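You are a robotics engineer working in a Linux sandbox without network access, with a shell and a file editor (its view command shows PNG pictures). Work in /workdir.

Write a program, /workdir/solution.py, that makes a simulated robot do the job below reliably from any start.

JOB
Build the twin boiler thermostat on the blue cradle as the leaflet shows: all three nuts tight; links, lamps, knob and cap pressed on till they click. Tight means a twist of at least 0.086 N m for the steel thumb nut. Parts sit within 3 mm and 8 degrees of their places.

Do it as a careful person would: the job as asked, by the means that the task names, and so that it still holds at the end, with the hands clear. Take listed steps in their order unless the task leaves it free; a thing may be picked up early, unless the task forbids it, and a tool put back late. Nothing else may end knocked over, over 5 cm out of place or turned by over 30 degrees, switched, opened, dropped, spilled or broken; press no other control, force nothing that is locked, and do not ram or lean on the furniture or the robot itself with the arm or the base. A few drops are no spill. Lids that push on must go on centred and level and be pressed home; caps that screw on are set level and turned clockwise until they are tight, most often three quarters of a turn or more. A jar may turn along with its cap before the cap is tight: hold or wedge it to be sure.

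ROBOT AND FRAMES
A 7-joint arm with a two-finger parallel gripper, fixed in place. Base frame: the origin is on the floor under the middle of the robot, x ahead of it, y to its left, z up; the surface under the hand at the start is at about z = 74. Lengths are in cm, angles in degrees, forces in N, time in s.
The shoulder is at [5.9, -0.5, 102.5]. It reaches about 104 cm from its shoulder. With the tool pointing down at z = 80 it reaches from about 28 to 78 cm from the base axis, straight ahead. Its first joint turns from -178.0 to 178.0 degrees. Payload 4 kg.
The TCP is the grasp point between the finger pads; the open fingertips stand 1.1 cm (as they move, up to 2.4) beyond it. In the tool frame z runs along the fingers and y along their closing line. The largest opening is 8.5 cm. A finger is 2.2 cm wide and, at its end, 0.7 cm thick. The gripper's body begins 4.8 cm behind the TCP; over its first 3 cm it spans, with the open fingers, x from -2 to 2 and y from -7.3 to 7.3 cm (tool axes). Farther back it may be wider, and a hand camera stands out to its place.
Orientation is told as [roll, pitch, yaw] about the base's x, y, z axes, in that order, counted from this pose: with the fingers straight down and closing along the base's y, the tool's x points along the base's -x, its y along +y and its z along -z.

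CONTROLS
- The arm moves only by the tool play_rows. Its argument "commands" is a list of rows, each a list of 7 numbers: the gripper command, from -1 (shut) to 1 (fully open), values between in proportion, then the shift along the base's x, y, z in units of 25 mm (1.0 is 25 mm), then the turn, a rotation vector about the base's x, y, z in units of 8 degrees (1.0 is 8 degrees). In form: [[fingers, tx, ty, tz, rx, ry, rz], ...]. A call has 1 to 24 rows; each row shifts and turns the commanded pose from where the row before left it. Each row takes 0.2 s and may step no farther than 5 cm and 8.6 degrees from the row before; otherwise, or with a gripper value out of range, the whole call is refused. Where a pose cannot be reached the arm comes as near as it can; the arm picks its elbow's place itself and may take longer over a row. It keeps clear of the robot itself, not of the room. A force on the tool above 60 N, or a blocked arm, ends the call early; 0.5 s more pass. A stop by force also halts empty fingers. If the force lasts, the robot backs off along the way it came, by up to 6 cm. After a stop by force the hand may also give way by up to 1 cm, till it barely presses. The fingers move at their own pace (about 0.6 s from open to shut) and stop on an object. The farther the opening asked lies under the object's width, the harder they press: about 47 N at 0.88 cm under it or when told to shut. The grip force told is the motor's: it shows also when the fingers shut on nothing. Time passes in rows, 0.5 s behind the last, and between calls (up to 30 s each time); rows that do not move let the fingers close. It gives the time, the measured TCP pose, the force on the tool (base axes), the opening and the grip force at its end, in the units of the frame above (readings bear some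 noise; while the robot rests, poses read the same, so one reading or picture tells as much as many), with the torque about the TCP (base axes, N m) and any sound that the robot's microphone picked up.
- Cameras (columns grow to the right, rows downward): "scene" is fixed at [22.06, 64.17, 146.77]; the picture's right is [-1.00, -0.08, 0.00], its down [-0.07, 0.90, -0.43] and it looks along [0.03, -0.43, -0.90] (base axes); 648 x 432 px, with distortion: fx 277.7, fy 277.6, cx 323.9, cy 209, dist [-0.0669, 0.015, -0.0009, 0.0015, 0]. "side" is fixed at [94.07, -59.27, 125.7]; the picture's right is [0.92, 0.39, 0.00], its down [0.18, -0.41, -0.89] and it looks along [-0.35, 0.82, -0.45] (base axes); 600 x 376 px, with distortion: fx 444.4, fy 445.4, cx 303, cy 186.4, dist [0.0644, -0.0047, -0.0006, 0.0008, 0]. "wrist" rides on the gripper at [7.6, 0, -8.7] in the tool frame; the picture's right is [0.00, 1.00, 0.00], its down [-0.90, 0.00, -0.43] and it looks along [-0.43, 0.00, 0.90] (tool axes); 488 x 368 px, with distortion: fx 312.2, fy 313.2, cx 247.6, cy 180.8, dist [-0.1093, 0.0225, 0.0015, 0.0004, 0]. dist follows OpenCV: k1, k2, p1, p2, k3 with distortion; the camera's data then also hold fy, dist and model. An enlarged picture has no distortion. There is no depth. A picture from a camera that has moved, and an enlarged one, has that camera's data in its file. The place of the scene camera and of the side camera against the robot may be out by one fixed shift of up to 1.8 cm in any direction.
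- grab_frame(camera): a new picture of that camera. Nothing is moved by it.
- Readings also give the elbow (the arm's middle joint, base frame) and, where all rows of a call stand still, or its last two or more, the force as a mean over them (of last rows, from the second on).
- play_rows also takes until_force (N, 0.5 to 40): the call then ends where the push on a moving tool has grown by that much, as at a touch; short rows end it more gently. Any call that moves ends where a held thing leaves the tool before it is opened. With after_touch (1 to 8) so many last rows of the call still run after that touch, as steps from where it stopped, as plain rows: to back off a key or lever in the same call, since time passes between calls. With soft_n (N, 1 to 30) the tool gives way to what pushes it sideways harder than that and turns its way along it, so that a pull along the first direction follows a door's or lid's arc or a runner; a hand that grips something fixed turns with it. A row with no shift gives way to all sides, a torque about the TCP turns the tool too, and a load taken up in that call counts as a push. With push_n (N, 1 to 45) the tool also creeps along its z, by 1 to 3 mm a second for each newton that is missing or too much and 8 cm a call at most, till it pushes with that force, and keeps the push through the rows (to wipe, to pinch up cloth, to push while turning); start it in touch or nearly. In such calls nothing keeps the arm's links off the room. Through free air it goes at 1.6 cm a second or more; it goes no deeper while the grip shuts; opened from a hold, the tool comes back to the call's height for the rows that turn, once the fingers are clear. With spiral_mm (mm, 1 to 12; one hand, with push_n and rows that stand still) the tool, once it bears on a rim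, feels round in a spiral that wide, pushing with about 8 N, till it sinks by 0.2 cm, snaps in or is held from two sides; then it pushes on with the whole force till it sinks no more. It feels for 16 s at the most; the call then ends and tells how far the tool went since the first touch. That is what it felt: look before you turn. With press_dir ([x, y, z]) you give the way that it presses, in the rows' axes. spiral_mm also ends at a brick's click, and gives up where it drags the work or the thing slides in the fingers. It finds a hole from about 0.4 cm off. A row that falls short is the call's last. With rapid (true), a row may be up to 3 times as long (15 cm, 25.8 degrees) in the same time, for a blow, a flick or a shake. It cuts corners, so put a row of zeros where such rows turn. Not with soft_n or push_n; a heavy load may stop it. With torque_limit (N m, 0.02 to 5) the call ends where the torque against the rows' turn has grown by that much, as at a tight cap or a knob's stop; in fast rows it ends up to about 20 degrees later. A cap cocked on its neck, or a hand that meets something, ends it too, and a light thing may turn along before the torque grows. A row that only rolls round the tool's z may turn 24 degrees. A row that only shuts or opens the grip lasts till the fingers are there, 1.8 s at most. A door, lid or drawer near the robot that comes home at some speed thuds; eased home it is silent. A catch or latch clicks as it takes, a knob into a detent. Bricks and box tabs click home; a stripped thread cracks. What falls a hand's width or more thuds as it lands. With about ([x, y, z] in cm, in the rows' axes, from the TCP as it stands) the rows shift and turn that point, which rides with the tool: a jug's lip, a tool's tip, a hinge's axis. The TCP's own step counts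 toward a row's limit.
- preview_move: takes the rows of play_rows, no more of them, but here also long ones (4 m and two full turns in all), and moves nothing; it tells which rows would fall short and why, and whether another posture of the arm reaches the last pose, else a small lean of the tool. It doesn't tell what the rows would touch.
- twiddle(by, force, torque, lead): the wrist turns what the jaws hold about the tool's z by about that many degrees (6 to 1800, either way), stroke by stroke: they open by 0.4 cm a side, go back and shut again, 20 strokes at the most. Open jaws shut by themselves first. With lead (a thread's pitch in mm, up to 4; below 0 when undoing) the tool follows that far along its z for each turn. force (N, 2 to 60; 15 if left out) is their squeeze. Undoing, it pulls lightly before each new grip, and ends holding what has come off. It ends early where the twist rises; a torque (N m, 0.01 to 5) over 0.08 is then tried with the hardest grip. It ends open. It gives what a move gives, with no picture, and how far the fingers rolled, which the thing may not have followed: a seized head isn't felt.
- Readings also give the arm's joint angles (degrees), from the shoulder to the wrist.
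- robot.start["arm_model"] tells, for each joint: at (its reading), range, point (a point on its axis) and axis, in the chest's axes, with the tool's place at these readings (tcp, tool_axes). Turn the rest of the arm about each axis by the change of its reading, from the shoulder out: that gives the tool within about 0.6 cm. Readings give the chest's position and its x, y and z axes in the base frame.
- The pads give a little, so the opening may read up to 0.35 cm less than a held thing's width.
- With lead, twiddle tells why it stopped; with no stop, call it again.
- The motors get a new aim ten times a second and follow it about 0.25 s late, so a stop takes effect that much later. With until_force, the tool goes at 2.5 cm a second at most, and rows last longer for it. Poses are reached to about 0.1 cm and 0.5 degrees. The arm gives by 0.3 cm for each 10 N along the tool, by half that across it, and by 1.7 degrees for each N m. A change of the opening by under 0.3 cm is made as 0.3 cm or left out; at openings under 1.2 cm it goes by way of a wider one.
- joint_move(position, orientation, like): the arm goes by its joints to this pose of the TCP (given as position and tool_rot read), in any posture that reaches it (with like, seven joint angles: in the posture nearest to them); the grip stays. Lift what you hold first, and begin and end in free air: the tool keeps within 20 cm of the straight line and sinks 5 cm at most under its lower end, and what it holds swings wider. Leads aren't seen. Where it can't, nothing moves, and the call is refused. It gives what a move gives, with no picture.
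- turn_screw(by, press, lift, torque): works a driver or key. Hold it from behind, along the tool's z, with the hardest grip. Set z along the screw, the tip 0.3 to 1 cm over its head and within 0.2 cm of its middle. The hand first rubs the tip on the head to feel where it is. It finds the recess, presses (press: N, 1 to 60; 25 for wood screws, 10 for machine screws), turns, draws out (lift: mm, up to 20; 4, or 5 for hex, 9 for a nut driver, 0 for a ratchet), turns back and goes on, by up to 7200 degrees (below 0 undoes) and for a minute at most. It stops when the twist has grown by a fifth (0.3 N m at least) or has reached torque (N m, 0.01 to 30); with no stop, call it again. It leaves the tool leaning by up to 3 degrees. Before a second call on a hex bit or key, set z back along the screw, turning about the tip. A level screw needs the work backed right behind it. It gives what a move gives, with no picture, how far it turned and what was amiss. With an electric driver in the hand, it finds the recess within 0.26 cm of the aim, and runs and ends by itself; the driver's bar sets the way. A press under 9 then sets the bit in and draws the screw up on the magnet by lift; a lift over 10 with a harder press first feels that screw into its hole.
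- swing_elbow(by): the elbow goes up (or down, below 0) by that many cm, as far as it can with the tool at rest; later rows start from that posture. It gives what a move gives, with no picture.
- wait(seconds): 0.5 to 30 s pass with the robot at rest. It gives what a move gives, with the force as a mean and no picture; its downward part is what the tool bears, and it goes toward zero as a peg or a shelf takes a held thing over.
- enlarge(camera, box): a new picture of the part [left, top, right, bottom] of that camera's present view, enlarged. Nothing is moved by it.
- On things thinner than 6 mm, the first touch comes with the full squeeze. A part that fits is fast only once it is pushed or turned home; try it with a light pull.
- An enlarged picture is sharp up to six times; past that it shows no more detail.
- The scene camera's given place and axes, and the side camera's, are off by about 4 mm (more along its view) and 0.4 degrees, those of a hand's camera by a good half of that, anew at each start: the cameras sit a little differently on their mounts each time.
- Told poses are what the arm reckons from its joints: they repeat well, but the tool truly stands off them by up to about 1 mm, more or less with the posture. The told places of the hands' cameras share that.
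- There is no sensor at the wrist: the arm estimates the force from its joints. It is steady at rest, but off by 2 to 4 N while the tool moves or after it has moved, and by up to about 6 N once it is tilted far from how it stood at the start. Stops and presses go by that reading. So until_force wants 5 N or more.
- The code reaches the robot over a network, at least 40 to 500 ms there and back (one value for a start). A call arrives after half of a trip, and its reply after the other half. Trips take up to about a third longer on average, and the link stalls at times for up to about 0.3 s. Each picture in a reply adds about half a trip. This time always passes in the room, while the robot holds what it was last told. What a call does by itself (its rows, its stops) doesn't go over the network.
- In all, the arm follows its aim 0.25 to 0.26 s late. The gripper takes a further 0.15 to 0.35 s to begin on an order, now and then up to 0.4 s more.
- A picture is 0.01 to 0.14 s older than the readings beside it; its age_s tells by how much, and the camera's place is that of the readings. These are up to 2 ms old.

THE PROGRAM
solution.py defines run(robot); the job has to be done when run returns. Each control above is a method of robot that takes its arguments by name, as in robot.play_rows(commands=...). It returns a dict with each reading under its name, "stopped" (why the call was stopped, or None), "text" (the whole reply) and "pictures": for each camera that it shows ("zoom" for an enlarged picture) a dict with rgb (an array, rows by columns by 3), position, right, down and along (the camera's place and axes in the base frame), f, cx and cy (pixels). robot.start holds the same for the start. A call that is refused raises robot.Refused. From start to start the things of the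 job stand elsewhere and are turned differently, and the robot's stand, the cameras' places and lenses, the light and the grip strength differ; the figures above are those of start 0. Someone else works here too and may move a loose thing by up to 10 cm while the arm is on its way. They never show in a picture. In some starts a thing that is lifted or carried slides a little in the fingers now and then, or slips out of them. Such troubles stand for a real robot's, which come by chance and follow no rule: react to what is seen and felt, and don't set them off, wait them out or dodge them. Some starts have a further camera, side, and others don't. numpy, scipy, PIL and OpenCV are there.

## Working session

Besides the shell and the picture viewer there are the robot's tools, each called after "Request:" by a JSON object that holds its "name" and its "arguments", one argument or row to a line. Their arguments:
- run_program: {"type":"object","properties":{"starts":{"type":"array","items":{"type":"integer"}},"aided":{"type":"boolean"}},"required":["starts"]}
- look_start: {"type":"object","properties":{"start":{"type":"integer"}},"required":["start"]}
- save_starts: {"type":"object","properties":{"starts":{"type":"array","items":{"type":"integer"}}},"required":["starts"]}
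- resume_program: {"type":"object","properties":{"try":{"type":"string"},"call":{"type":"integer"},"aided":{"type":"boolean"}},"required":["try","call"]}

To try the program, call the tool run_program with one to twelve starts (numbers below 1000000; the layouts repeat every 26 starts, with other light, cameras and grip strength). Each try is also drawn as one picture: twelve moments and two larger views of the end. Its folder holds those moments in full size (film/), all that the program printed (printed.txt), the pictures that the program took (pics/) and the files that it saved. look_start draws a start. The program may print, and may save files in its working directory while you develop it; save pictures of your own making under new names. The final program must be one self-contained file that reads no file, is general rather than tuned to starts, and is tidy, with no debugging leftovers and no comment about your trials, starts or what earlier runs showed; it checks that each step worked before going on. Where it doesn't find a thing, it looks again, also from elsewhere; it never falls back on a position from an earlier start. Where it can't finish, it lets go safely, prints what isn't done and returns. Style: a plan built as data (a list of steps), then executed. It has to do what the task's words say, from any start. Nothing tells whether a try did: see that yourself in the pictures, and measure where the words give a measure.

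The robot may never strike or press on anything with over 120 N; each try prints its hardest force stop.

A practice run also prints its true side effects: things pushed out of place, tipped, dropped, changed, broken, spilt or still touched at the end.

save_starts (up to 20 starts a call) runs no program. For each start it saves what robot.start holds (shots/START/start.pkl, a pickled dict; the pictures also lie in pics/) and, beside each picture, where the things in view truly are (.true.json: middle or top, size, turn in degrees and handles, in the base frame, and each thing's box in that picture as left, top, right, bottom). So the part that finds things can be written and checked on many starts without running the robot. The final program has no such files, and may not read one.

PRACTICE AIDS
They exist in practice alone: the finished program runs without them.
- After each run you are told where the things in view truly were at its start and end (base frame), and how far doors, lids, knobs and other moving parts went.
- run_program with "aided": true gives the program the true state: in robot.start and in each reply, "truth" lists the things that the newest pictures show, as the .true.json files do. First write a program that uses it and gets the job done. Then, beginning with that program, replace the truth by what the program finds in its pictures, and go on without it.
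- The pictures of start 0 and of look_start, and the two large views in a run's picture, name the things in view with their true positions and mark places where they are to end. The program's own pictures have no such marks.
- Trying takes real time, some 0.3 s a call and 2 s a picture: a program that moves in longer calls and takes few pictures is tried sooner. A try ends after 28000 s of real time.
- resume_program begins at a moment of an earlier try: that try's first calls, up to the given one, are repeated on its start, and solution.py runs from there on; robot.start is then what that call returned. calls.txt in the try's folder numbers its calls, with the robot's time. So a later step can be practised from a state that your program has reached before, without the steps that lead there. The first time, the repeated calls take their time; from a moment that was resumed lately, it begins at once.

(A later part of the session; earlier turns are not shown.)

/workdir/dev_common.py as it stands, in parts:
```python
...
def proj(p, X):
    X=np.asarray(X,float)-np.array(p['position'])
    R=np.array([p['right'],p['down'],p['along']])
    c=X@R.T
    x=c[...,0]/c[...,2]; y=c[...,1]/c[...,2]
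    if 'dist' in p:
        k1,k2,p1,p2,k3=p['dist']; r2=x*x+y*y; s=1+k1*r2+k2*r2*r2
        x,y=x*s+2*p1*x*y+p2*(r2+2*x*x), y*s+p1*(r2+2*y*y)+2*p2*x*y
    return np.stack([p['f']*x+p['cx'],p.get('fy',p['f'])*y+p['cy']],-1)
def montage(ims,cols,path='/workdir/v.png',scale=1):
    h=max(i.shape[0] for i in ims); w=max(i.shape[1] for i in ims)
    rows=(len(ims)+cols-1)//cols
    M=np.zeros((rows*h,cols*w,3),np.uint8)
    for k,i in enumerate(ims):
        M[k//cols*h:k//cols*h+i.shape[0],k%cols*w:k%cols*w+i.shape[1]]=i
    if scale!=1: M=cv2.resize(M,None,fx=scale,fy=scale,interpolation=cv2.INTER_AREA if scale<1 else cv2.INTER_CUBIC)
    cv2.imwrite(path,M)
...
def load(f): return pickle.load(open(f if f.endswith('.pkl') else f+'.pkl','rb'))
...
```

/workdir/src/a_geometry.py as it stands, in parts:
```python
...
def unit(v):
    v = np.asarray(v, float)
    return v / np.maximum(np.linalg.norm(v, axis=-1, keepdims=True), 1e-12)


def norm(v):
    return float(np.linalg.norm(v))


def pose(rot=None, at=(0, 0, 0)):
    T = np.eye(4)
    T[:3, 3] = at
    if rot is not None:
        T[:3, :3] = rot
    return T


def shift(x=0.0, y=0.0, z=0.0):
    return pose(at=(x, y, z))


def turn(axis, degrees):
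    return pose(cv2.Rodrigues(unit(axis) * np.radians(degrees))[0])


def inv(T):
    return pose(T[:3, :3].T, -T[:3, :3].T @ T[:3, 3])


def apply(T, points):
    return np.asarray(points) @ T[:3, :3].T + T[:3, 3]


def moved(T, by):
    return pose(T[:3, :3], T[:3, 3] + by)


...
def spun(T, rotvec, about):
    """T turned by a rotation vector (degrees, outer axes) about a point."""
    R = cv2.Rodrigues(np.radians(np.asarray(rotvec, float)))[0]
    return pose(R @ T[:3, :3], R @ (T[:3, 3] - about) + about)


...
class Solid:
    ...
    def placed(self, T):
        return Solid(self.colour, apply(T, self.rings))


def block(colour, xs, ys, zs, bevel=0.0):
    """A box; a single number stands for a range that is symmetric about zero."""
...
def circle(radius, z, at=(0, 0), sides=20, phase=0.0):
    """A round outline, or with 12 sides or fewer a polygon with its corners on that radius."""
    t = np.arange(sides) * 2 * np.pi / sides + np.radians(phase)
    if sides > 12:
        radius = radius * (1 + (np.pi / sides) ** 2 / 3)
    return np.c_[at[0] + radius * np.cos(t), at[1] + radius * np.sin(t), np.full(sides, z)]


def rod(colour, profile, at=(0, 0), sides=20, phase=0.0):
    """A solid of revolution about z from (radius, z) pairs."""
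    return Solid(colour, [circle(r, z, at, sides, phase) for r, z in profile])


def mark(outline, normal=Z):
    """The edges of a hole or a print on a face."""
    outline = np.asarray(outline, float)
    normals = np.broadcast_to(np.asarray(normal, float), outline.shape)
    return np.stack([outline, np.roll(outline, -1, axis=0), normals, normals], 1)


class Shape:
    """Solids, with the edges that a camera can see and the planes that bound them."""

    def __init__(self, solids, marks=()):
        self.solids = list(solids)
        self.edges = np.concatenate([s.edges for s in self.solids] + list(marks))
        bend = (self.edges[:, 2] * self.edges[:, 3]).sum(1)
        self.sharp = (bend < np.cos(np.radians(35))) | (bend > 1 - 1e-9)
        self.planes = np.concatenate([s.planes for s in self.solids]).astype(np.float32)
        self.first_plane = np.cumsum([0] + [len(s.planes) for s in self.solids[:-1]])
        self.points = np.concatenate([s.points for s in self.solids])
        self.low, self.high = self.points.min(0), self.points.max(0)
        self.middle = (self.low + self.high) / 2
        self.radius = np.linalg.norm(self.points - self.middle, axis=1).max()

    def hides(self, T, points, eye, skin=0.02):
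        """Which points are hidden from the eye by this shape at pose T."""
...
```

View /workdir/v.png

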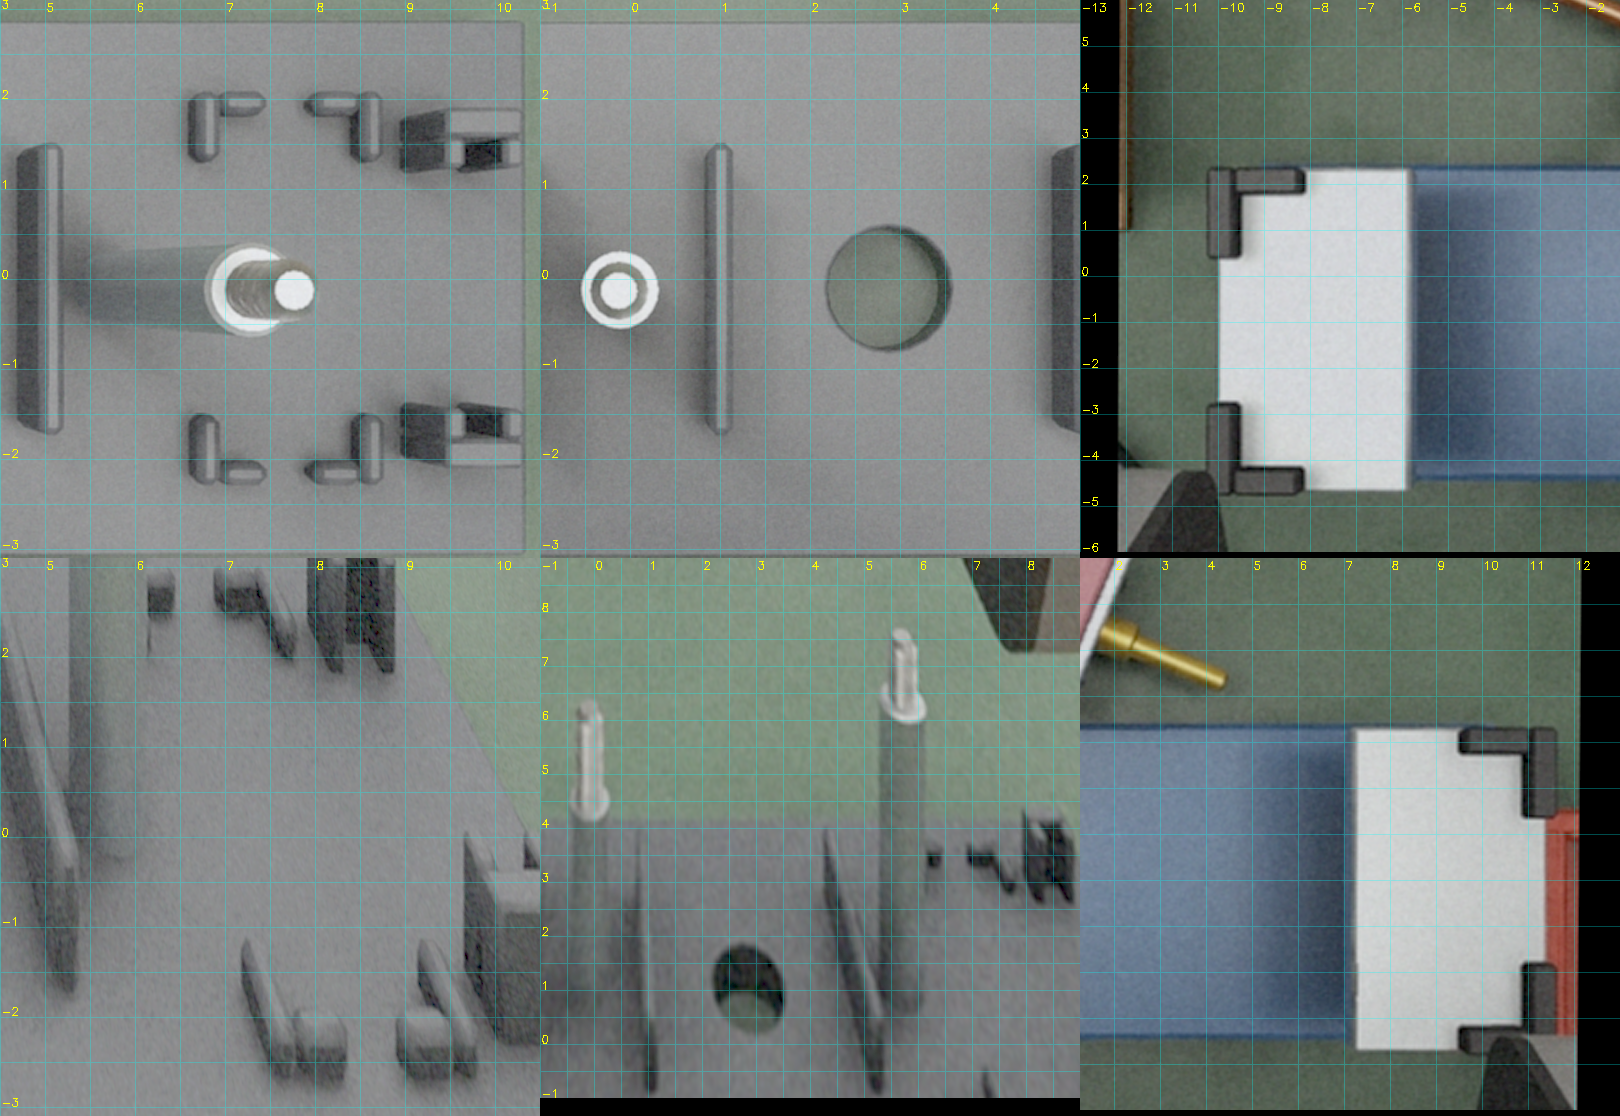

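```bash
cd /workdir; cat > src/c_vision.py <<'EOF'
# ---------------------------------------------------------------------------------------------
# Pictures, and fitting shapes to their edges
# ---------------------------------------------------------------------------------------------
class Sight:
    """A picture without distortion, with the pose of its camera (right, down, along)."""

    def __init__(self, picture, camera, cover=()):
        self.rgb = picture["rgb"]
        self.f, self.centre = picture["f"], np.array([picture["cx"], picture["cy"]])
        self.size = np.array(self.rgb.shape[1::-1])
        self.camera, self.cover = camera, list(cover)
        self.layers = {}

    @property
    def eye(self):
        return self.camera[:3, 3]

    def depth(self, points):
        return (np.asarray(points) - self.eye) @ self.camera[:3, 2]

    def project(self, points):
        seen = (np.asarray(points) - self.eye) @ self.camera[:3, :3]
        return self.f * seen[..., :2] / np.maximum(seen[..., 2:], 0.5) + self.centre

    def shows(self, points, border=2):
        pixels = self.project(points)
        return ((pixels >= border) & (pixels < self.size - 1 - border)).all(-1)

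    def rays(self, pixels):
        flat = (np.asarray(pixels, float) - self.centre) / self.f
        return np.concatenate([flat, np.ones_like(flat[..., :1])], -1) @ self.camera[:3, :3].T

    def on_level(self, pixels, z):
        rays = self.rays(pixels)
        return self.eye + rays * ((z - self.eye[2]) / np.minimum(rays[..., 2], -1e-3))[..., None]

    def gradients(self, level):
        """Colour gradients as (cos, sin) of the doubled angle times the squared strength."""
        if level not in self.layers:
            image = self.rgb.astype(np.float32)
            for _ in range(level):
                image = cv2.pyrDown(image)
            image = cv2.GaussianBlur(image, (0, 0), 0.6 if level else 1.0)
            scale = 1 / np.sqrt(cv2.GaussianBlur(image, (0, 0), 4) + 15)
            gx, gy = (cv2.Scharr(image, -1, *d) * scale / 32 for d in ((1, 0), (0, 1)))
            self.layers[level] = np.dstack([(gx * gx - gy * gy).sum(2), 2 * (gx * gy).sum(2)])
        return self.layers[level]

    def profiles(self, pixels, normals, reach, level=0):
        """Edge strength (0 to 1) along each normal, from -reach to reach pixels of that level."""
        steps = np.arange(-reach, reach + 1)
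        where = (pixels[:, None] / 2 ** level + steps[:, None] * normals[:, None]).astype(np.float32)
        found = cv2.remap(self.gradients(level), where, None, cv2.INTER_LINEAR)
        doubled = np.c_[normals[:, 0] ** 2 - normals[:, 1] ** 2, 2 * normals[:, 0] * normals[:, 1]]
        across = (found * doubled[:, None]).sum(2)
        strength = np.sqrt(np.maximum(2 * across - np.linalg.norm(found, axis=2), 0))
        return strength / (strength + 0.35)


def unhidden(points, sight, others):
    seen = sight.shows(points)
    for shape, T in list(others) + sight.cover:
        if seen.any():
            seen[seen] = ~shape.hides(T, points[seen], sight.eye)
    return seen


Outline = namedtuple("Outline", "points pixels normals slopes edge share")


def outline(shape, T, sight, others=(), count=500):
    """Points on the visible edges; slopes tell how a point's shift moves it along its normal."""
    a, b, n1, n2 = shape.edges.transpose(1, 0, 2)
    to_eye = apply(inv(T), sight.eye) - a
    front1, front2 = (n1 * to_eye).sum(1) > 0, (n2 * to_eye).sum(1) > 0
    edge = np.flatnonzero((front1 != front2) | (shape.sharp & front1))
    a, b = apply(T, a[edge]), apply(T, b[edge])
    span = sight.project(b) - sight.project(a)
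    length = np.minimum(np.linalg.norm(span, axis=1), 3000)
    ends = np.cumsum(length)
    marks = np.arange(1.0, ends[-1], np.clip(ends[-1] / (2 * count), 2.5, 12))
    k = np.searchsorted(ends, marks)
    share = 1 - (ends[k] - marks) / length[k]
    points = a[k] + share[:, None] * (b - a)[k]
    seen = unhidden(points, sight, [(shape, T)] + list(others))
    k, share, points = k[seen], share[seen], points[seen]
    pixels, normals = sight.project(points), unit(span[k]) @ [[0, 1], [-1, 0]]
    slopes = np.c_[sight.f * normals, -(normals * (pixels - sight.centre)).sum(1)]
    slopes = slopes @ sight.camera[:3, :3].T / sight.depth(points)[:, None]
    return Outline(points, pixels, normals, slopes, edge[k], share)


def nearest_peaks(profiles, width):
    """The offset (pixels) and strength of the likeliest edge in each profile."""
    reach = profiles.shape[1] // 2
    left, mid, right = profiles[:, :-2], profiles[:, 1:-1], profiles[:, 2:]
    steps = np.arange(1 - reach, reach)
    worth = np.where((mid >= left) & (mid > right), mid * np.exp(-0.5 * (steps / width) ** 2), 0)
    rows, best = np.arange(len(mid)), worth.argmax(1)
    left, mid, right = left[rows, best], mid[rows, best], right[rows, best]
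    fine = np.clip(0.5 * (left - right) / np.minimum(left - 2 * mid + right, -1e-6), -0.5, 0.5)
    return steps[best] + fine, np.where(worth[rows, best] > 0, mid, 0)
EOF
cat > dev/ba.py <<'EOF'
import sys,glob,pickle,json
from dev_common import load,montage,toolR
exec(open('/workdir/src/a_geometry.py').read()); exec(open('/workdir/src/c_vision.py').read())
def camT(p):
    R=np.array([p['right'],p['down'],p['along']]).T; u,_,v=np.linalg.svd(R); return pose(u@v,p['position'])
def dT(d): return pose(cv2.Rodrigues(np.radians(np.array(d[3:],float)))[0],d[:3])
def overlay(s,things,gain=1.6,others=True):
    im=(255*(s.rgb[...,::-1]/255.)**(1/gain)).astype(np.uint8).copy()
    for sh,T in things:
        o=outline(sh,T,s,[t for t in things if t[0] is not sh] if others else [],700)
        for u,v in np.round(o.pixels).astype(int): im[v,u]=(255,255,0)
        for u,v in np.round(o.pixels).astype(int): im[v,min(u+1,im.shape[1]-1)]=(255,255,0)
    return im
def bundle(build,P,T,files,eye=None,fix=(),sig=.1,vs=(.04,.04),sched=((2,8),(2,4),(1,5),(1,3),(0,4),(0,3),(0,2),(0,2)),freeeye=False,tsig=(1,1,.05,.1,.1,10),show=None,gain=1.6,cols=4):
    P=dict(P); names=[k for k in P if k not in fix]; P0=dict(P)
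    pics=[load(f) for f in files]; keys=[tuple(p['tcp']) for p in pics]; ks=sorted(set(keys)); g=[ks.index(k) for k in keys]
    eye=np.zeros(6) if eye is None else np.array(eye,float); V=np.zeros((len(ks),6)); d=np.zeros(6); x=np.zeros(len(names))
    S=[Sight(p,camT(p)) for p in pics]; n=len(names)
    def Tof(d): return moved(spun(T,d[3:],T[:3,3]),d[:3])
    for it,(lv,w) in enumerate(sched):
        sh=build(P); D=np.array([(build({**P,k:P[k]+1e-4}).edges[:,:2]-sh.edges[:,:2])/1e-4 for k in names]).reshape(n,len(sh.edges),2,3)
        rows=[];res=[];wt=[]; Tc=Tof(d)
        for p,s,k in zip(pics,S,g):
            s.camera=camT(p)@dT(eye)@dT(V[k]); o=outline(sh,Tc,s,[],900)
            if len(o.points)<5: continue
            r,st=nearest_peaks(s.profiles(o.pixels,o.normals,2*w+1,lv),w); r=r*2**lv
            J=np.zeros((len(r),n+12+6*len(ks)))
            if n: J[:,:n]=np.einsum('pij,ij->ip',D[:,o.edge,0]*(1-o.share)[:,None]+D[:,o.edge,1]*o.share[:,None],o.slopes@Tc[:3,:3])
            J[:,n:n+3]=o.slopes; J[:,n+3:n+6]=np.radians(np.cross(o.points-Tc[:3,3],o.slopes))
            Jc=-np.c_[o.slopes@s.camera[:3,:3],np.radians(np.cross(o.points-s.eye,o.slopes))@s.camera[:3,:3]]
            J[:,n+6:n+12]=Jc; J[:,n+12+6*k:n+18+6*k]=Jc
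            rows.append(J); res.append(r); wt.append(st**2)
        J=np.vstack(rows); r=np.concatenate(res); wt=np.concatenate(wt)
        pri=1/np.r_[np.full(n,sig),tsig,[.25]*3+[.25]*3 if freeeye else [1e-5]*6,np.tile([vs[0]]*3+[vs[1]]*3,len(ks))]**2
        cur=np.r_[x,d,eye if freeeye else np.zeros(6),V.ravel()]; st=np.zeros(len(cur)); c=max(.7,w*2**lv*.35)
        for _ in range(6):
            W=wt/(1+((r-J@st)/c)**2)/c**2*.2; H=(J*W[:,None]).T@J+np.diag(pri); st=np.linalg.solve(H,J.T@(W*r)-pri*cur)
        x+=st[:n]; d+=st[n:n+6]; eye+=st[n+6:n+12]; V+=st[n+12:].reshape(-1,6)
        for k,v in zip(names,x): P[k]=P0[k]+v
    sd=np.sqrt(np.diag(np.linalg.inv(H))); e=np.abs(r-J@st)
    print('med err %.2f inl %.2f'%(np.median(e[wt>.1]),np.mean((e<1)&(wt>.04))),'pose',np.round(Tof(d)[:3,3],2),np.round(d[3:],2),'eye',np.round(eye,3),'Vrms',np.round(np.sqrt((V**2).mean(0)),3))
    print(' '.join('%s=%.3f%s'%(k,P[k],'?' if s>.012 else '') for k,s in zip(names,sd)))
    for p,s,k in zip(pics,S,g): s.camera=camT(p)@dT(eye)@dT(V[k])
    sh=build(P); ims=[overlay(S[i],[(sh,Tof(d))],gain) for i in (show if show is not None else range(len(S)))]
    if ims: montage(ims,cols)
    return P,Tof(d),eye,ims,S
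def G(*pats): return [f for p in pats for f in sorted(glob.glob('/workdir/runs/'+p+'.pkl'))]
def place(x,y,z,yaw): return shift(x,y,z)@turn(Z,yaw)
EOF
cat > t.py <<'EOF'
exec(open('dev/ba.py').read())
def plate(p):
    t=p['t']; S=[block('g',p['L'],p['W'],(0,t))]
    S+=[rod('s',[(p['cr'],t),(p['cr'],p['ch'])]),rod('s',[(p['tr'],p['ch']),(p['tr'],p['ct']-p['tb']),(p['tt'],p['ct'])])]
    M=[]
    for s in(-1,1):
        a=(s*p['sx'],0)
        S+=[rod('s',[(p['sr'],t),(p['sr'],p['sh'])],a),rod('s',[(p['tr'],p['sh']),(p['tr'],p['st']-p['tb']),(p['tt'],p['st'])],a)]
        for k in('r1','r2'): S.append(block('g',(s*p[k]-p['rw'],s*p[k]+p['rw']),p['rl'],(t-.1,p['rh']),p['rb']))
        M+=[mark(circle(p['hr'],t,(s*p['hx'],0),32))]
        for q in(-1,1):
            for e in(-1,1):
                S.append(block('g',(s*(p['bx']+e*p['bi']),s*(p['bx']+e*p['bo'])),(q*p['by0'],q*p['by1']),(t-.1,p['bh']),p['rb']))
                S.append(block('g',(s*(p['bx']+e*p['bi']),s*(p['bx']+e*p['bs'])),(q*p['by2'],q*p['by1']),(t-.1,p['bh']),p['rb']))
                S.append(block('g',(s*(p['gx']+e*p['gi']),s*(p['gx']+e*p['go'])),(q*p['gy0'],q*p['gy1']),(t-.1,p['gh']),p['gb']))
            S.append(block('g',(s*(p['gx']-p['go']),s*(p['gx']+p['go'])),(q*p['gy1'],q*p['gy2']),(t-.1,p['gh']),p['gb']))
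    return Shape(S,M)
P=dict(t=.8,L=10.2,W=2.9,cr=.35,ch=4.3,tr=.25,ct=6.1,tb=.15,tt=.15,sx=5.8,sr=.4,sh=6.2,st=7.4,r1=1.05,r2=4.8,rw=.12,rl=1.55,rh=1.9,rb=.07,hr=.7,hx=2.9,bx=7.6,bi=.76,bo=1.02,by0=1.4,by1=2.12,by2=1.86,bs=.25,bh=1.2,gx=9.4,gi=.2,go=.4,gy0=1.25,gy1=1.55,gy2=1.85,gh=2.0,gb=.05)
F=G('006_start2/plate_?','006_start2/plate_?_?','006_start2/stud*','005_start2/plate*')
P,T,eye,_,_=bundle(plate,P,place(18.1,42.8,74,-3),G('006_start2/plate_?','005_start2/plate*'),freeeye=True,fix=P,show=[])
P,T,eye,_,_=bundle(plate,P,T,F,eye=eye,freeeye=True,fix=['L'],show=[7,11,19,16,18,30],cols=3,gain=2.2)
pickle.dump((P,T,eye),open('/tmp/plate.pkl','wb'))
EOF
time python3 t.py
```

```text
med err 0.79 inl 0.52 pose [17.96 42.75 74.07] [0.   0.06 0.04] eye [-0.034  0.054  0.266  0.281  0.021  0.006] Vrms [0.014 0.027 0.026 0.016 0.003 0.01 ]

med err 0.51 inl 0.65 pose [17.97 42.73 74.03] [-0.07 -0.02  0.25] eye [-0.055  0.005  0.297  0.048  0.069 -0.217] Vrms [0.008 0.017 0.039 0.012 0.006 0.009]
t=0.968 W=2.894 cr=0.358 ch=4.412 tr=0.247 ct=6.118 tb=0.146? tt=0.153 sx=5.726 sr=0.403 sh=6.218 st=7.417 r1=0.986 r2=4.776 rw=-0.001 rl=1.511 rh=2.216 rb=-0.000 hr=0.684 hx=2.905 bx=7.548 bi=0.887 bo=0.885 by0=1.355 by1=2.121 by2=2.053 bs=0.249 bh=1.285 gx=9.230 gi=0.373 go=0.380 gy0=1.246 gy1=1.600 gy2=1.838 gh=2.347 gb=-0.001
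real	0m5.098s
user	0m9.202s
sys	0m0.324s
```

```bash
cd /workdir; sed -i "s/^P=dict(t=.8.*/P=dict(t=1.,L=10.2,W=2.9,cr=.35,ch=4.4,tr=.25,ct=6.1,tb=.15,tt=.15,sx=5.73,sr=.4,sh=6.2,st=7.4,r1=1.03,r2=4.76,rw=.12,rl=1.5,rh=2.2,rb=.07,hr=.68,hx=2.9,bx=7.55,bi=.76,bo=1.01,by0=1.35,by1=2.11,by2=1.86,bs=.25,bh=1.4,gx=9.3,gi=.2,go=.4,gy0=1.25,gy1=1.55,gy2=1.85,gh=2.2,gb=.05)/; s/place(18.1,42.8,74,-3)/place(17.97,42.73,74.03,-2.75)/; s/fix=\['L'\]/fix=['L','rb','gb'],sched=((1,3),(0,4),(0,3),(0,2),(0,2),(0,2)),sig=.04/; s/freeeye=True,fix=P,/freeeye=True,fix=P,eye=[-.05,0,.3,.05,.07,-.2],sched=((1,3),(0,3),(0,2)),/" t.py; python3 t.py
```

```text
med err 0.64 inl 0.57 pose [17.96 42.74 74.02] [-0.03  0.06 -0.06] eye [-0.036 -0.014  0.275  0.002  0.027 -0.135] Vrms [0.009 0.011 0.013 0.007 0.006 0.007]

med err 0.55 inl 0.63 pose [17.97 42.74 74.  ] [-0.03 -0.    0.1 ] eye [-0.058  0.004  0.321  0.077  0.069 -0.215] Vrms [0.009 0.013 0.024 0.009 0.005 0.008]
t=0.965 W=2.894 cr=0.358 ch=4.412 tr=0.248 ct=6.118 tb=0.144? tt=0.153 sx=5.726 sr=0.402 sh=6.218 st=7.420 r1=0.987 r2=4.777 rw=0.067 rl=1.512 rh=2.210 hr=0.685 hx=2.905 bx=7.533 bi=0.759 bo=0.997 by0=1.354 by1=2.109 by2=1.861 bs=0.253 bh=1.479 gx=9.241 gi=0.196 go=0.403 gy0=1.240 gy1=1.560 gy2=1.862 gh=2.398
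```

View /workdir/v.png

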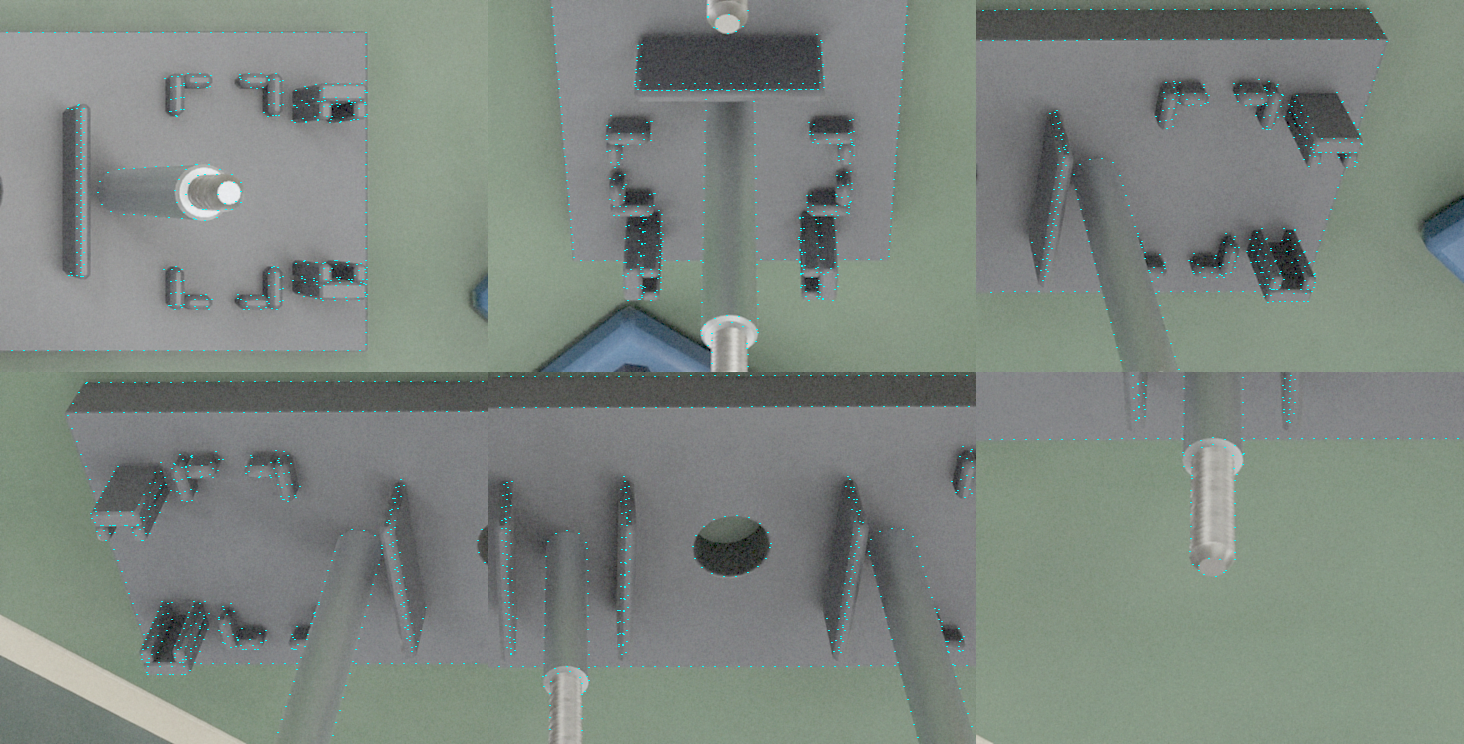

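```bash
cd /workdir; python3 - <<'EOF'
s=open('src/a_geometry.py').read()
s=s.replace('''    def __init__(self, solids, marks=()):
        self.solids = list(solids)
        self.edges = np.concatenate([s.edges for s in self.solids] + list(marks))''','''    def __init__(self, solids, marks=(), faint=()):
        self.solids = list(solids) + list(faint)
        self.edges = np.concatenate([s.edges for s in solids] + list(marks))''')
open('src/a_geometry.py','w').write(s)
s=open('dev/ba.py').read()
s=s.replace("keys=[tuple(p['tcp']) for p in pics];","keys=[tuple(p['tcp'])+((i,) if each else ()) for i,p in enumerate(pics)];").replace("cols=4):","cols=4,each=False):").replace("*.2; H=","*.5; H=")
open('dev/ba.py','w').write(s)
EOF
cat > t.py <<'EOF'
exec(open('dev/ba.py').read())
def plate(p):
    t=p['t']; S=[block('g',p['L'],p['W'],(0,t))]; Q=[]
    S+=[rod('s',[(p['cr'],t),(p['cr'],p['ch'])]),rod('s',[(p['tr'],p['ch']),(p['tr'],p['ct']-p['tb']),(p['tt'],p['ct'])])]
    M=[]
    for s in(-1,1):
        a=(s*p['sx'],0)
        S+=[rod('s',[(p['sr'],t),(p['sr'],p['sh'])],a),rod('s',[(p['tr'],p['sh']),(p['tr'],p['st']-p['tb']),(p['tt'],p['st'])],a)]
        for k in(1.03,4.77): Q.append(block('g',(s*k-.12,s*k+.12),1.5,(t-.1,2.2)))
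        M+=[mark(circle(p['hr'],t,(s*p['hx'],0),32))]
    return Shape(S,M,Q)
P=dict(t=.97,L=10.2,W=2.9,cr=.35,ch=4.4,tr=.25,ct=6.1,tb=.15,tt=.15,sx=5.72,sr=.4,sh=6.2,st=7.4,hr=.68,hx=2.9)
F=G('006_start2/plate_?','006_start2/plate_?_?','006_start2/stud*','005_start2/plate*')
for each in (False,True):
  _,T,eye,_,S=bundle(plate,P,place(17.97,42.74,74,-2.65),F,eye=[-.05,0,.3,.05,.07,-.2],freeeye=True,fix=[],sched=((1,3),(0,4),(0,3))+((0,2),)*8,show=[],each=each,vs=(.03,.03))
for f in F[4:9]: p=load(f); print(p['position'],p['along'],p['f'],p['cx'],p['cy'])
EOF
python3 t.py
```

```text
med err 0.36 inl 0.82 pose [17.97 42.74 73.97] [-0.08  0.04 -0.02] eye [-0.063  0.009  0.44   0.116  0.079 -0.244] Vrms [0.01  0.014 0.029 0.029 0.009 0.016]
t=0.977 L=10.162? W=2.881 cr=0.356 ch=4.414? tr=0.246 ct=6.115? tb=0.148 tt=0.152 sx=5.702? sr=0.400 sh=6.214? st=7.415? hr=0.683 hx=2.893
med err 0.28 inl 0.84 pose [17.97 42.74 73.98] [-0.07  0.05 -0.03] eye [-0.057  0.002  0.401  0.11   0.065 -0.243] Vrms [0.01  0.016 0.027 0.015 0.008 0.009]
t=0.972 L=10.172? W=2.887 cr=0.357 ch=4.402? tr=0.247 ct=6.106? tb=0.148 tt=0.153 sx=5.713? sr=0.402 sh=6.202? st=7.404? hr=0.683 hx=2.896
[ 18.15  42.82 100.02] [-0.0013 -0.0011 -1.    ] 1358.2 682.1 185.7
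[ 18.15  42.83 100.02] [-0.0012 -0.0011 -1.    ] 1399.3 407.6 185.3
[ 18.15  42.82 100.02] [-0.0013 -0.0011 -1.    ] 1399.3 85.2 185.1
[ 18.15  42.82 100.01] [-0.0013 -0.0012 -1.    ] 1360.5 -189.8 185.7
[ 4.44 43.55 95.76] [ 0.5691 -0.031  -0.8217] 1115.7 244.7 565.6
```

```bash
cd /workdir; cat > dev/parts.py <<'EOF'
exec(open('dev/ba.py').read())
EYE=[-.06,.005,.42,.11,.07,-.24]
def gland(p):
    al=lambda s:s.placed(shift(z=p['h']/2)@turn(Y,90))
    return Shape([block('k',p['f'],p['w'],(0,p['h']),.05),al(rod('k',[(p['b2'],-p['bl']),(p['br'],-p['bl']+p['bc']),(p['br'],0)])),al(rod('k',[(p['hr'],0),(p['hr'],p['hl'])],sides=6,phase=30)),al(rod('k',[(p['dr'],.5),(p['dr'],p['d1']),(p['d2'],p['dl'])]))])
def term(p):
    S=[block('w',p['a'],p['b'],(0,p['h']),p['bv'])];M=[]
    for s in(-1,1):
        S+=[rod('b',[(p['pr'],1.),(p['pr'],p['ph']-p['pc']),(p['pt'],p['ph'])],(0,s*p['py']))]
        M+=[mark(circle(p['sr'],p['h'],(0,s*p['sy'])))]
        for y in(-1,0,1): M+=[mark(apply(shift(s*p['a'],y*p['hy'],p['hz'])@turn(Y,90),circle(p['hr'],0)),s*X)]
    return Shape(S,M)
def link(p): return Shape([block('o',p['a'],p['b'],(0,p['h']),p['bv'])])
def nut(p): return Shape([rod('s',[(p['r'],0),(p['r'],p['h'])])],[mark(circle(p['hr'],p['h']))])
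def knob(p): return Shape([rod('b',[(p['sr'],0),(p['sr'],p['sh'])],sides=28),rod('b',[(p['r'],0.1),(p['r'],p['h']-p['c']),(p['r2'],p['h'])])],[mark(circle(p['hr'],p['h']))])
def cap(p): return Shape([rod('b',[(p['r'],0),(p['r'],p['h']-p['c']),(p['r2'],p['h'])])])
def thermo(p):
    return Shape([block('p',p['a'],p['b'],(0,p['h']),p['bv']),block('s',p['ta'],p['tb'],(p['t0'],p['t1']),.04),rod('c',[(p['b2'],-p['bl']),(p['br'],-p['bl']+p['bc']),(p['br'],.1)]),
      rod('b',[(p['ur'],2),(p['ur'],p['uh']-.06),(p['ur']-.06,p['uh'])]),rod('b',[(p['sr'],2),(p['sr'],p['sh']-p['sc']),(p['s2'],p['sh'])])]+[block('b',(x*p['k0'],x*p['k1']),p['kw'],(p['kz']-.04,p['kz']+.04)) for x in(-1,1)])
def sleeve(p): return Shape([rod('b',[(p['r'],0),(p['r'],p['l']+.1)]),rod('b',[(p['hr'],p['l']),(p['hr'],p['h'])],sides=6)],[mark(circle(p['o'],p['h'],sides=6)),mark(circle(p['i'],p['h']-p['d'],sides=6))])
def bar(p): return Shape([block('b',p['a'],p['b'],(0,p['h']))],[mark(circle(p['r'],p['h'],(s*p['x'],0))) for s in(-1,1)]+[mark(circle(p['c'],p['h']))])
def back(f,uv,z):
    p=load('runs/'+f); return Sight(p,camT(p)@dT(EYE)).on_level(np.array(uv,float),z)
def lying(tip,top,L0,up):
    z=unit(top-tip); o=tip+z*L0
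    return pose(np.array([Z,np.cross(z,Z),z]).T,o) if up=='x' else pose(np.array([np.cross(Z,z),Z,z]).T,o)
SC=((3,4),(2,5),(2,3),(1,4),(1,3),(0,4),(0,3),(0,3),(0,2),(0,2))
EOF
cat > t.py <<'EOF'
exec(open('dev/parts.py').read())
out=[]
def go(n,b,P,T,F,show,**k):
    print(n); r=bundle(b,P,T,F,eye=EYE,sched=SC[:4],fix=P,show=[],vs=(.03,.03),tsig=k.get('tsig',(1,1,.05,.1,.1,10)))
    r=bundle(b,P,r[1],F,eye=EYE,sched=SC[1:],show=show,vs=(.025,.02),sig=.06,**k); out.extend(r[3])
c='006_start2/'
go('gland',gland,dict(h=2,f=.15,w=1.5,b2=.6,bl=.6,br=.7,bc=.1,hr=1.15,hl=.95,dr=.9,d1=1.7,d2=.55,dl=2.1),place(59.2-.53,12.9+.53,74.4,-45),G(c+'gland*'),[0,1])
go('term',term,dict(a=.7,b=1.8,h=1.8,bv=.08,pr=.18,ph=2.6,pc=.1,pt=.1,py=.7,sr=.18,sy=1.48,hy=1.15,hz=.8,hr=.27),place(51.7,20.4,74.4,-45),G(c+'term*'),[0,2])
go('link',link,dict(a=.55,b=1.3,h=1.5,bv=.05),place(50.6,12.3,74.4,-45),G(c+'link*'),[0])
go('nut',nut,dict(r=.77,h=1,hr=.28),place(48.7,7.6,74.4,-45),G(c+'nut*'),[0])
o=back(c+'knob_-135_0',(809-488,872-744),76.3); go('knob',knob,dict(sr=1.8,sh=.3,r=1.15,h=1.9,c=.1,r2=1.05,hr=.8),place(*o[:2],74.4,-45),G(c+'knob*'),[4])
o=back(c+'cap_25_62',(1610-1464,990-744),76.3); go('cap',cap,dict(r=.9,h=1.9,c=.15,r2=.75),place(*o[:2],74.4,-45),G(c+'cap*'),[4])
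T=lying(back(c+'ctl_-100_0',(135,6),75.7),back(c+'ctl_-100_0',(353,358),75.7),4.8,'x')
go('ctl',thermo,dict(a=1.7,b=1.9,h=2.2,bv=.12,ta=1.45,tb=2.0,t0=2.25,t1=2.6,b2=.15,bl=4.8,br=.26,bc=.15,ur=.42,uh=3.5,sr=.28,sh=6.2,sc=.12,s2=.16,k0=.5,k1=.51,kw=.1,kz=.55),T,G(c+'ctl*'),[0,4],tsig=(1,1,.1,2,2,10),fix=['k0','k1','kw','kz'])
T=lying(back(c+'lim_-164_0',(38,562-372),76.1),back(c+'lim_-164_0',(450,562-372),76.1),4.8,'y')
go('lim',thermo,dict(a=1.7,b=1.9,h=2.2,bv=.12,ta=1.45,tb=2.0,t0=2.25,t1=2.6,b2=.15,bl=4.8,br=.26,bc=.15,ur=.48,uh=5.7,sr=.23,sh=6.1,sc=.05,s2=.18,k0=.5,k1=.51,kw=.1,kz=.55),T,G(c+'lim*'),[0,6],tsig=(1,1,.1,2,2,10),fix=['k0','k1','kw','kz'])
go('sleeve',sleeve,dict(r=.6,l=5.2,hr=.98,h=6.1,o=.5,i=.35,d=.15),place(33.6,20.7,74,-66),G(c+'slv*','007_start2/slv*'),[0,1,-1])
go('bar',bar,dict(a=4.4,b=1,h=.8,r=.57,x=2.9,c=.3),place(4.2,53.8,74,149),G(c+'bar*','007_start2/bar*'),[-1])
montage(out,4)
EOF
python3 t.py | grep -v '^$' | awk '/^med/{m=$0;next} /=/{print "  " substr(m,1,70); print "  " $0; next} {print}'
```

```text
gland
  med err 0.65 inl 0.57 pose [58.66 13.43 74.37] [-0.05  0.08 -0.18] eye
  h=2.005 f=0.148 w=1.488 b2=0.574 bl=0.653 br=0.574 bc=-0.000 hr=1.160 hl=0.955 dr=0.736 d1=1.955 d2=0.380? dl=2.052
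term
  med err 0.30 inl 0.75 pose [51.56 20.49 74.47] [-0.03  0.03 -0.  ] eye
  a=0.709 b=1.806 h=1.614 bv=0.001 pr=0.200 ph=2.517 pc=0.111 pt=0.103 py=0.701 sr=0.173 sy=1.514 hy=1.100 hz=0.901 hr=0.252
link
  med err 0.28 inl 0.88 pose [50.52 12.35 74.4 ] [-0.1   0.09  0.03] eye
  a=0.556 b=1.303 h=1.441 bv=0.001
nut
  med err 0.81 inl 0.57 pose [48.62  7.6  74.44] [-0.1  -0.04  1.29] eye
  r=0.785 h=0.899 hr=0.281
knob
  med err 0.48 inl 0.72 pose [55.99  7.9  74.41] [ 0.03  0.13 -0.11] eye
  sr=1.799 sh=0.247 r=1.186 h=1.929 c=0.141 r2=1.044 hr=0.805
cap
  med err 0.66 inl 0.62 pose [59.39  1.42 74.41] [0.02 0.09 3.44] eye [-
  r=0.886 h=1.871 c=0.198 r2=0.678
ctl
  med err 0.57 inl 0.64 pose [46.15 40.69 75.7 ] [0.01 0.64 0.02] eye [-
  a=1.586 b=2.101 h=2.237 bv=-0.001 ta=1.459 tb=2.123 t0=2.230 t1=2.624 b2=0.240? bl=4.860 br=0.295 bc=0.105? ur=0.495 uh=3.481 sr=0.298 sh=6.066 sc=0.093 s2=0.189
lim
  med err 0.39 inl 0.67 pose [44.24 48.74 76.04] [ 0.21 -0.6  -0.15] eye
  a=1.708 b=1.990 h=2.127 bv=0.001 ta=1.501 tb=2.124 t0=2.213 t1=2.604 b2=0.281 bl=4.857 br=0.294 bc=0.147? ur=0.499 uh=5.485 sr=0.222 sh=5.944? sc=0.042? s2=0.132?
sleeve
  med err 0.28 inl 0.74 pose [33.52 20.67 74.07] [ 0.01  0.07 -0.15] eye
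  r=0.591 l=5.142 hr=0.957 h=6.039 o=0.507 i=0.350? d=0.150?
bar
  med err 0.22 inl 0.91 pose [ 4.16 53.74 74.  ] [-0.16 -0.    0.01] eye
  a=4.402 b=0.998 h=0.773 r=0.574 x=2.902 c=0.293
```

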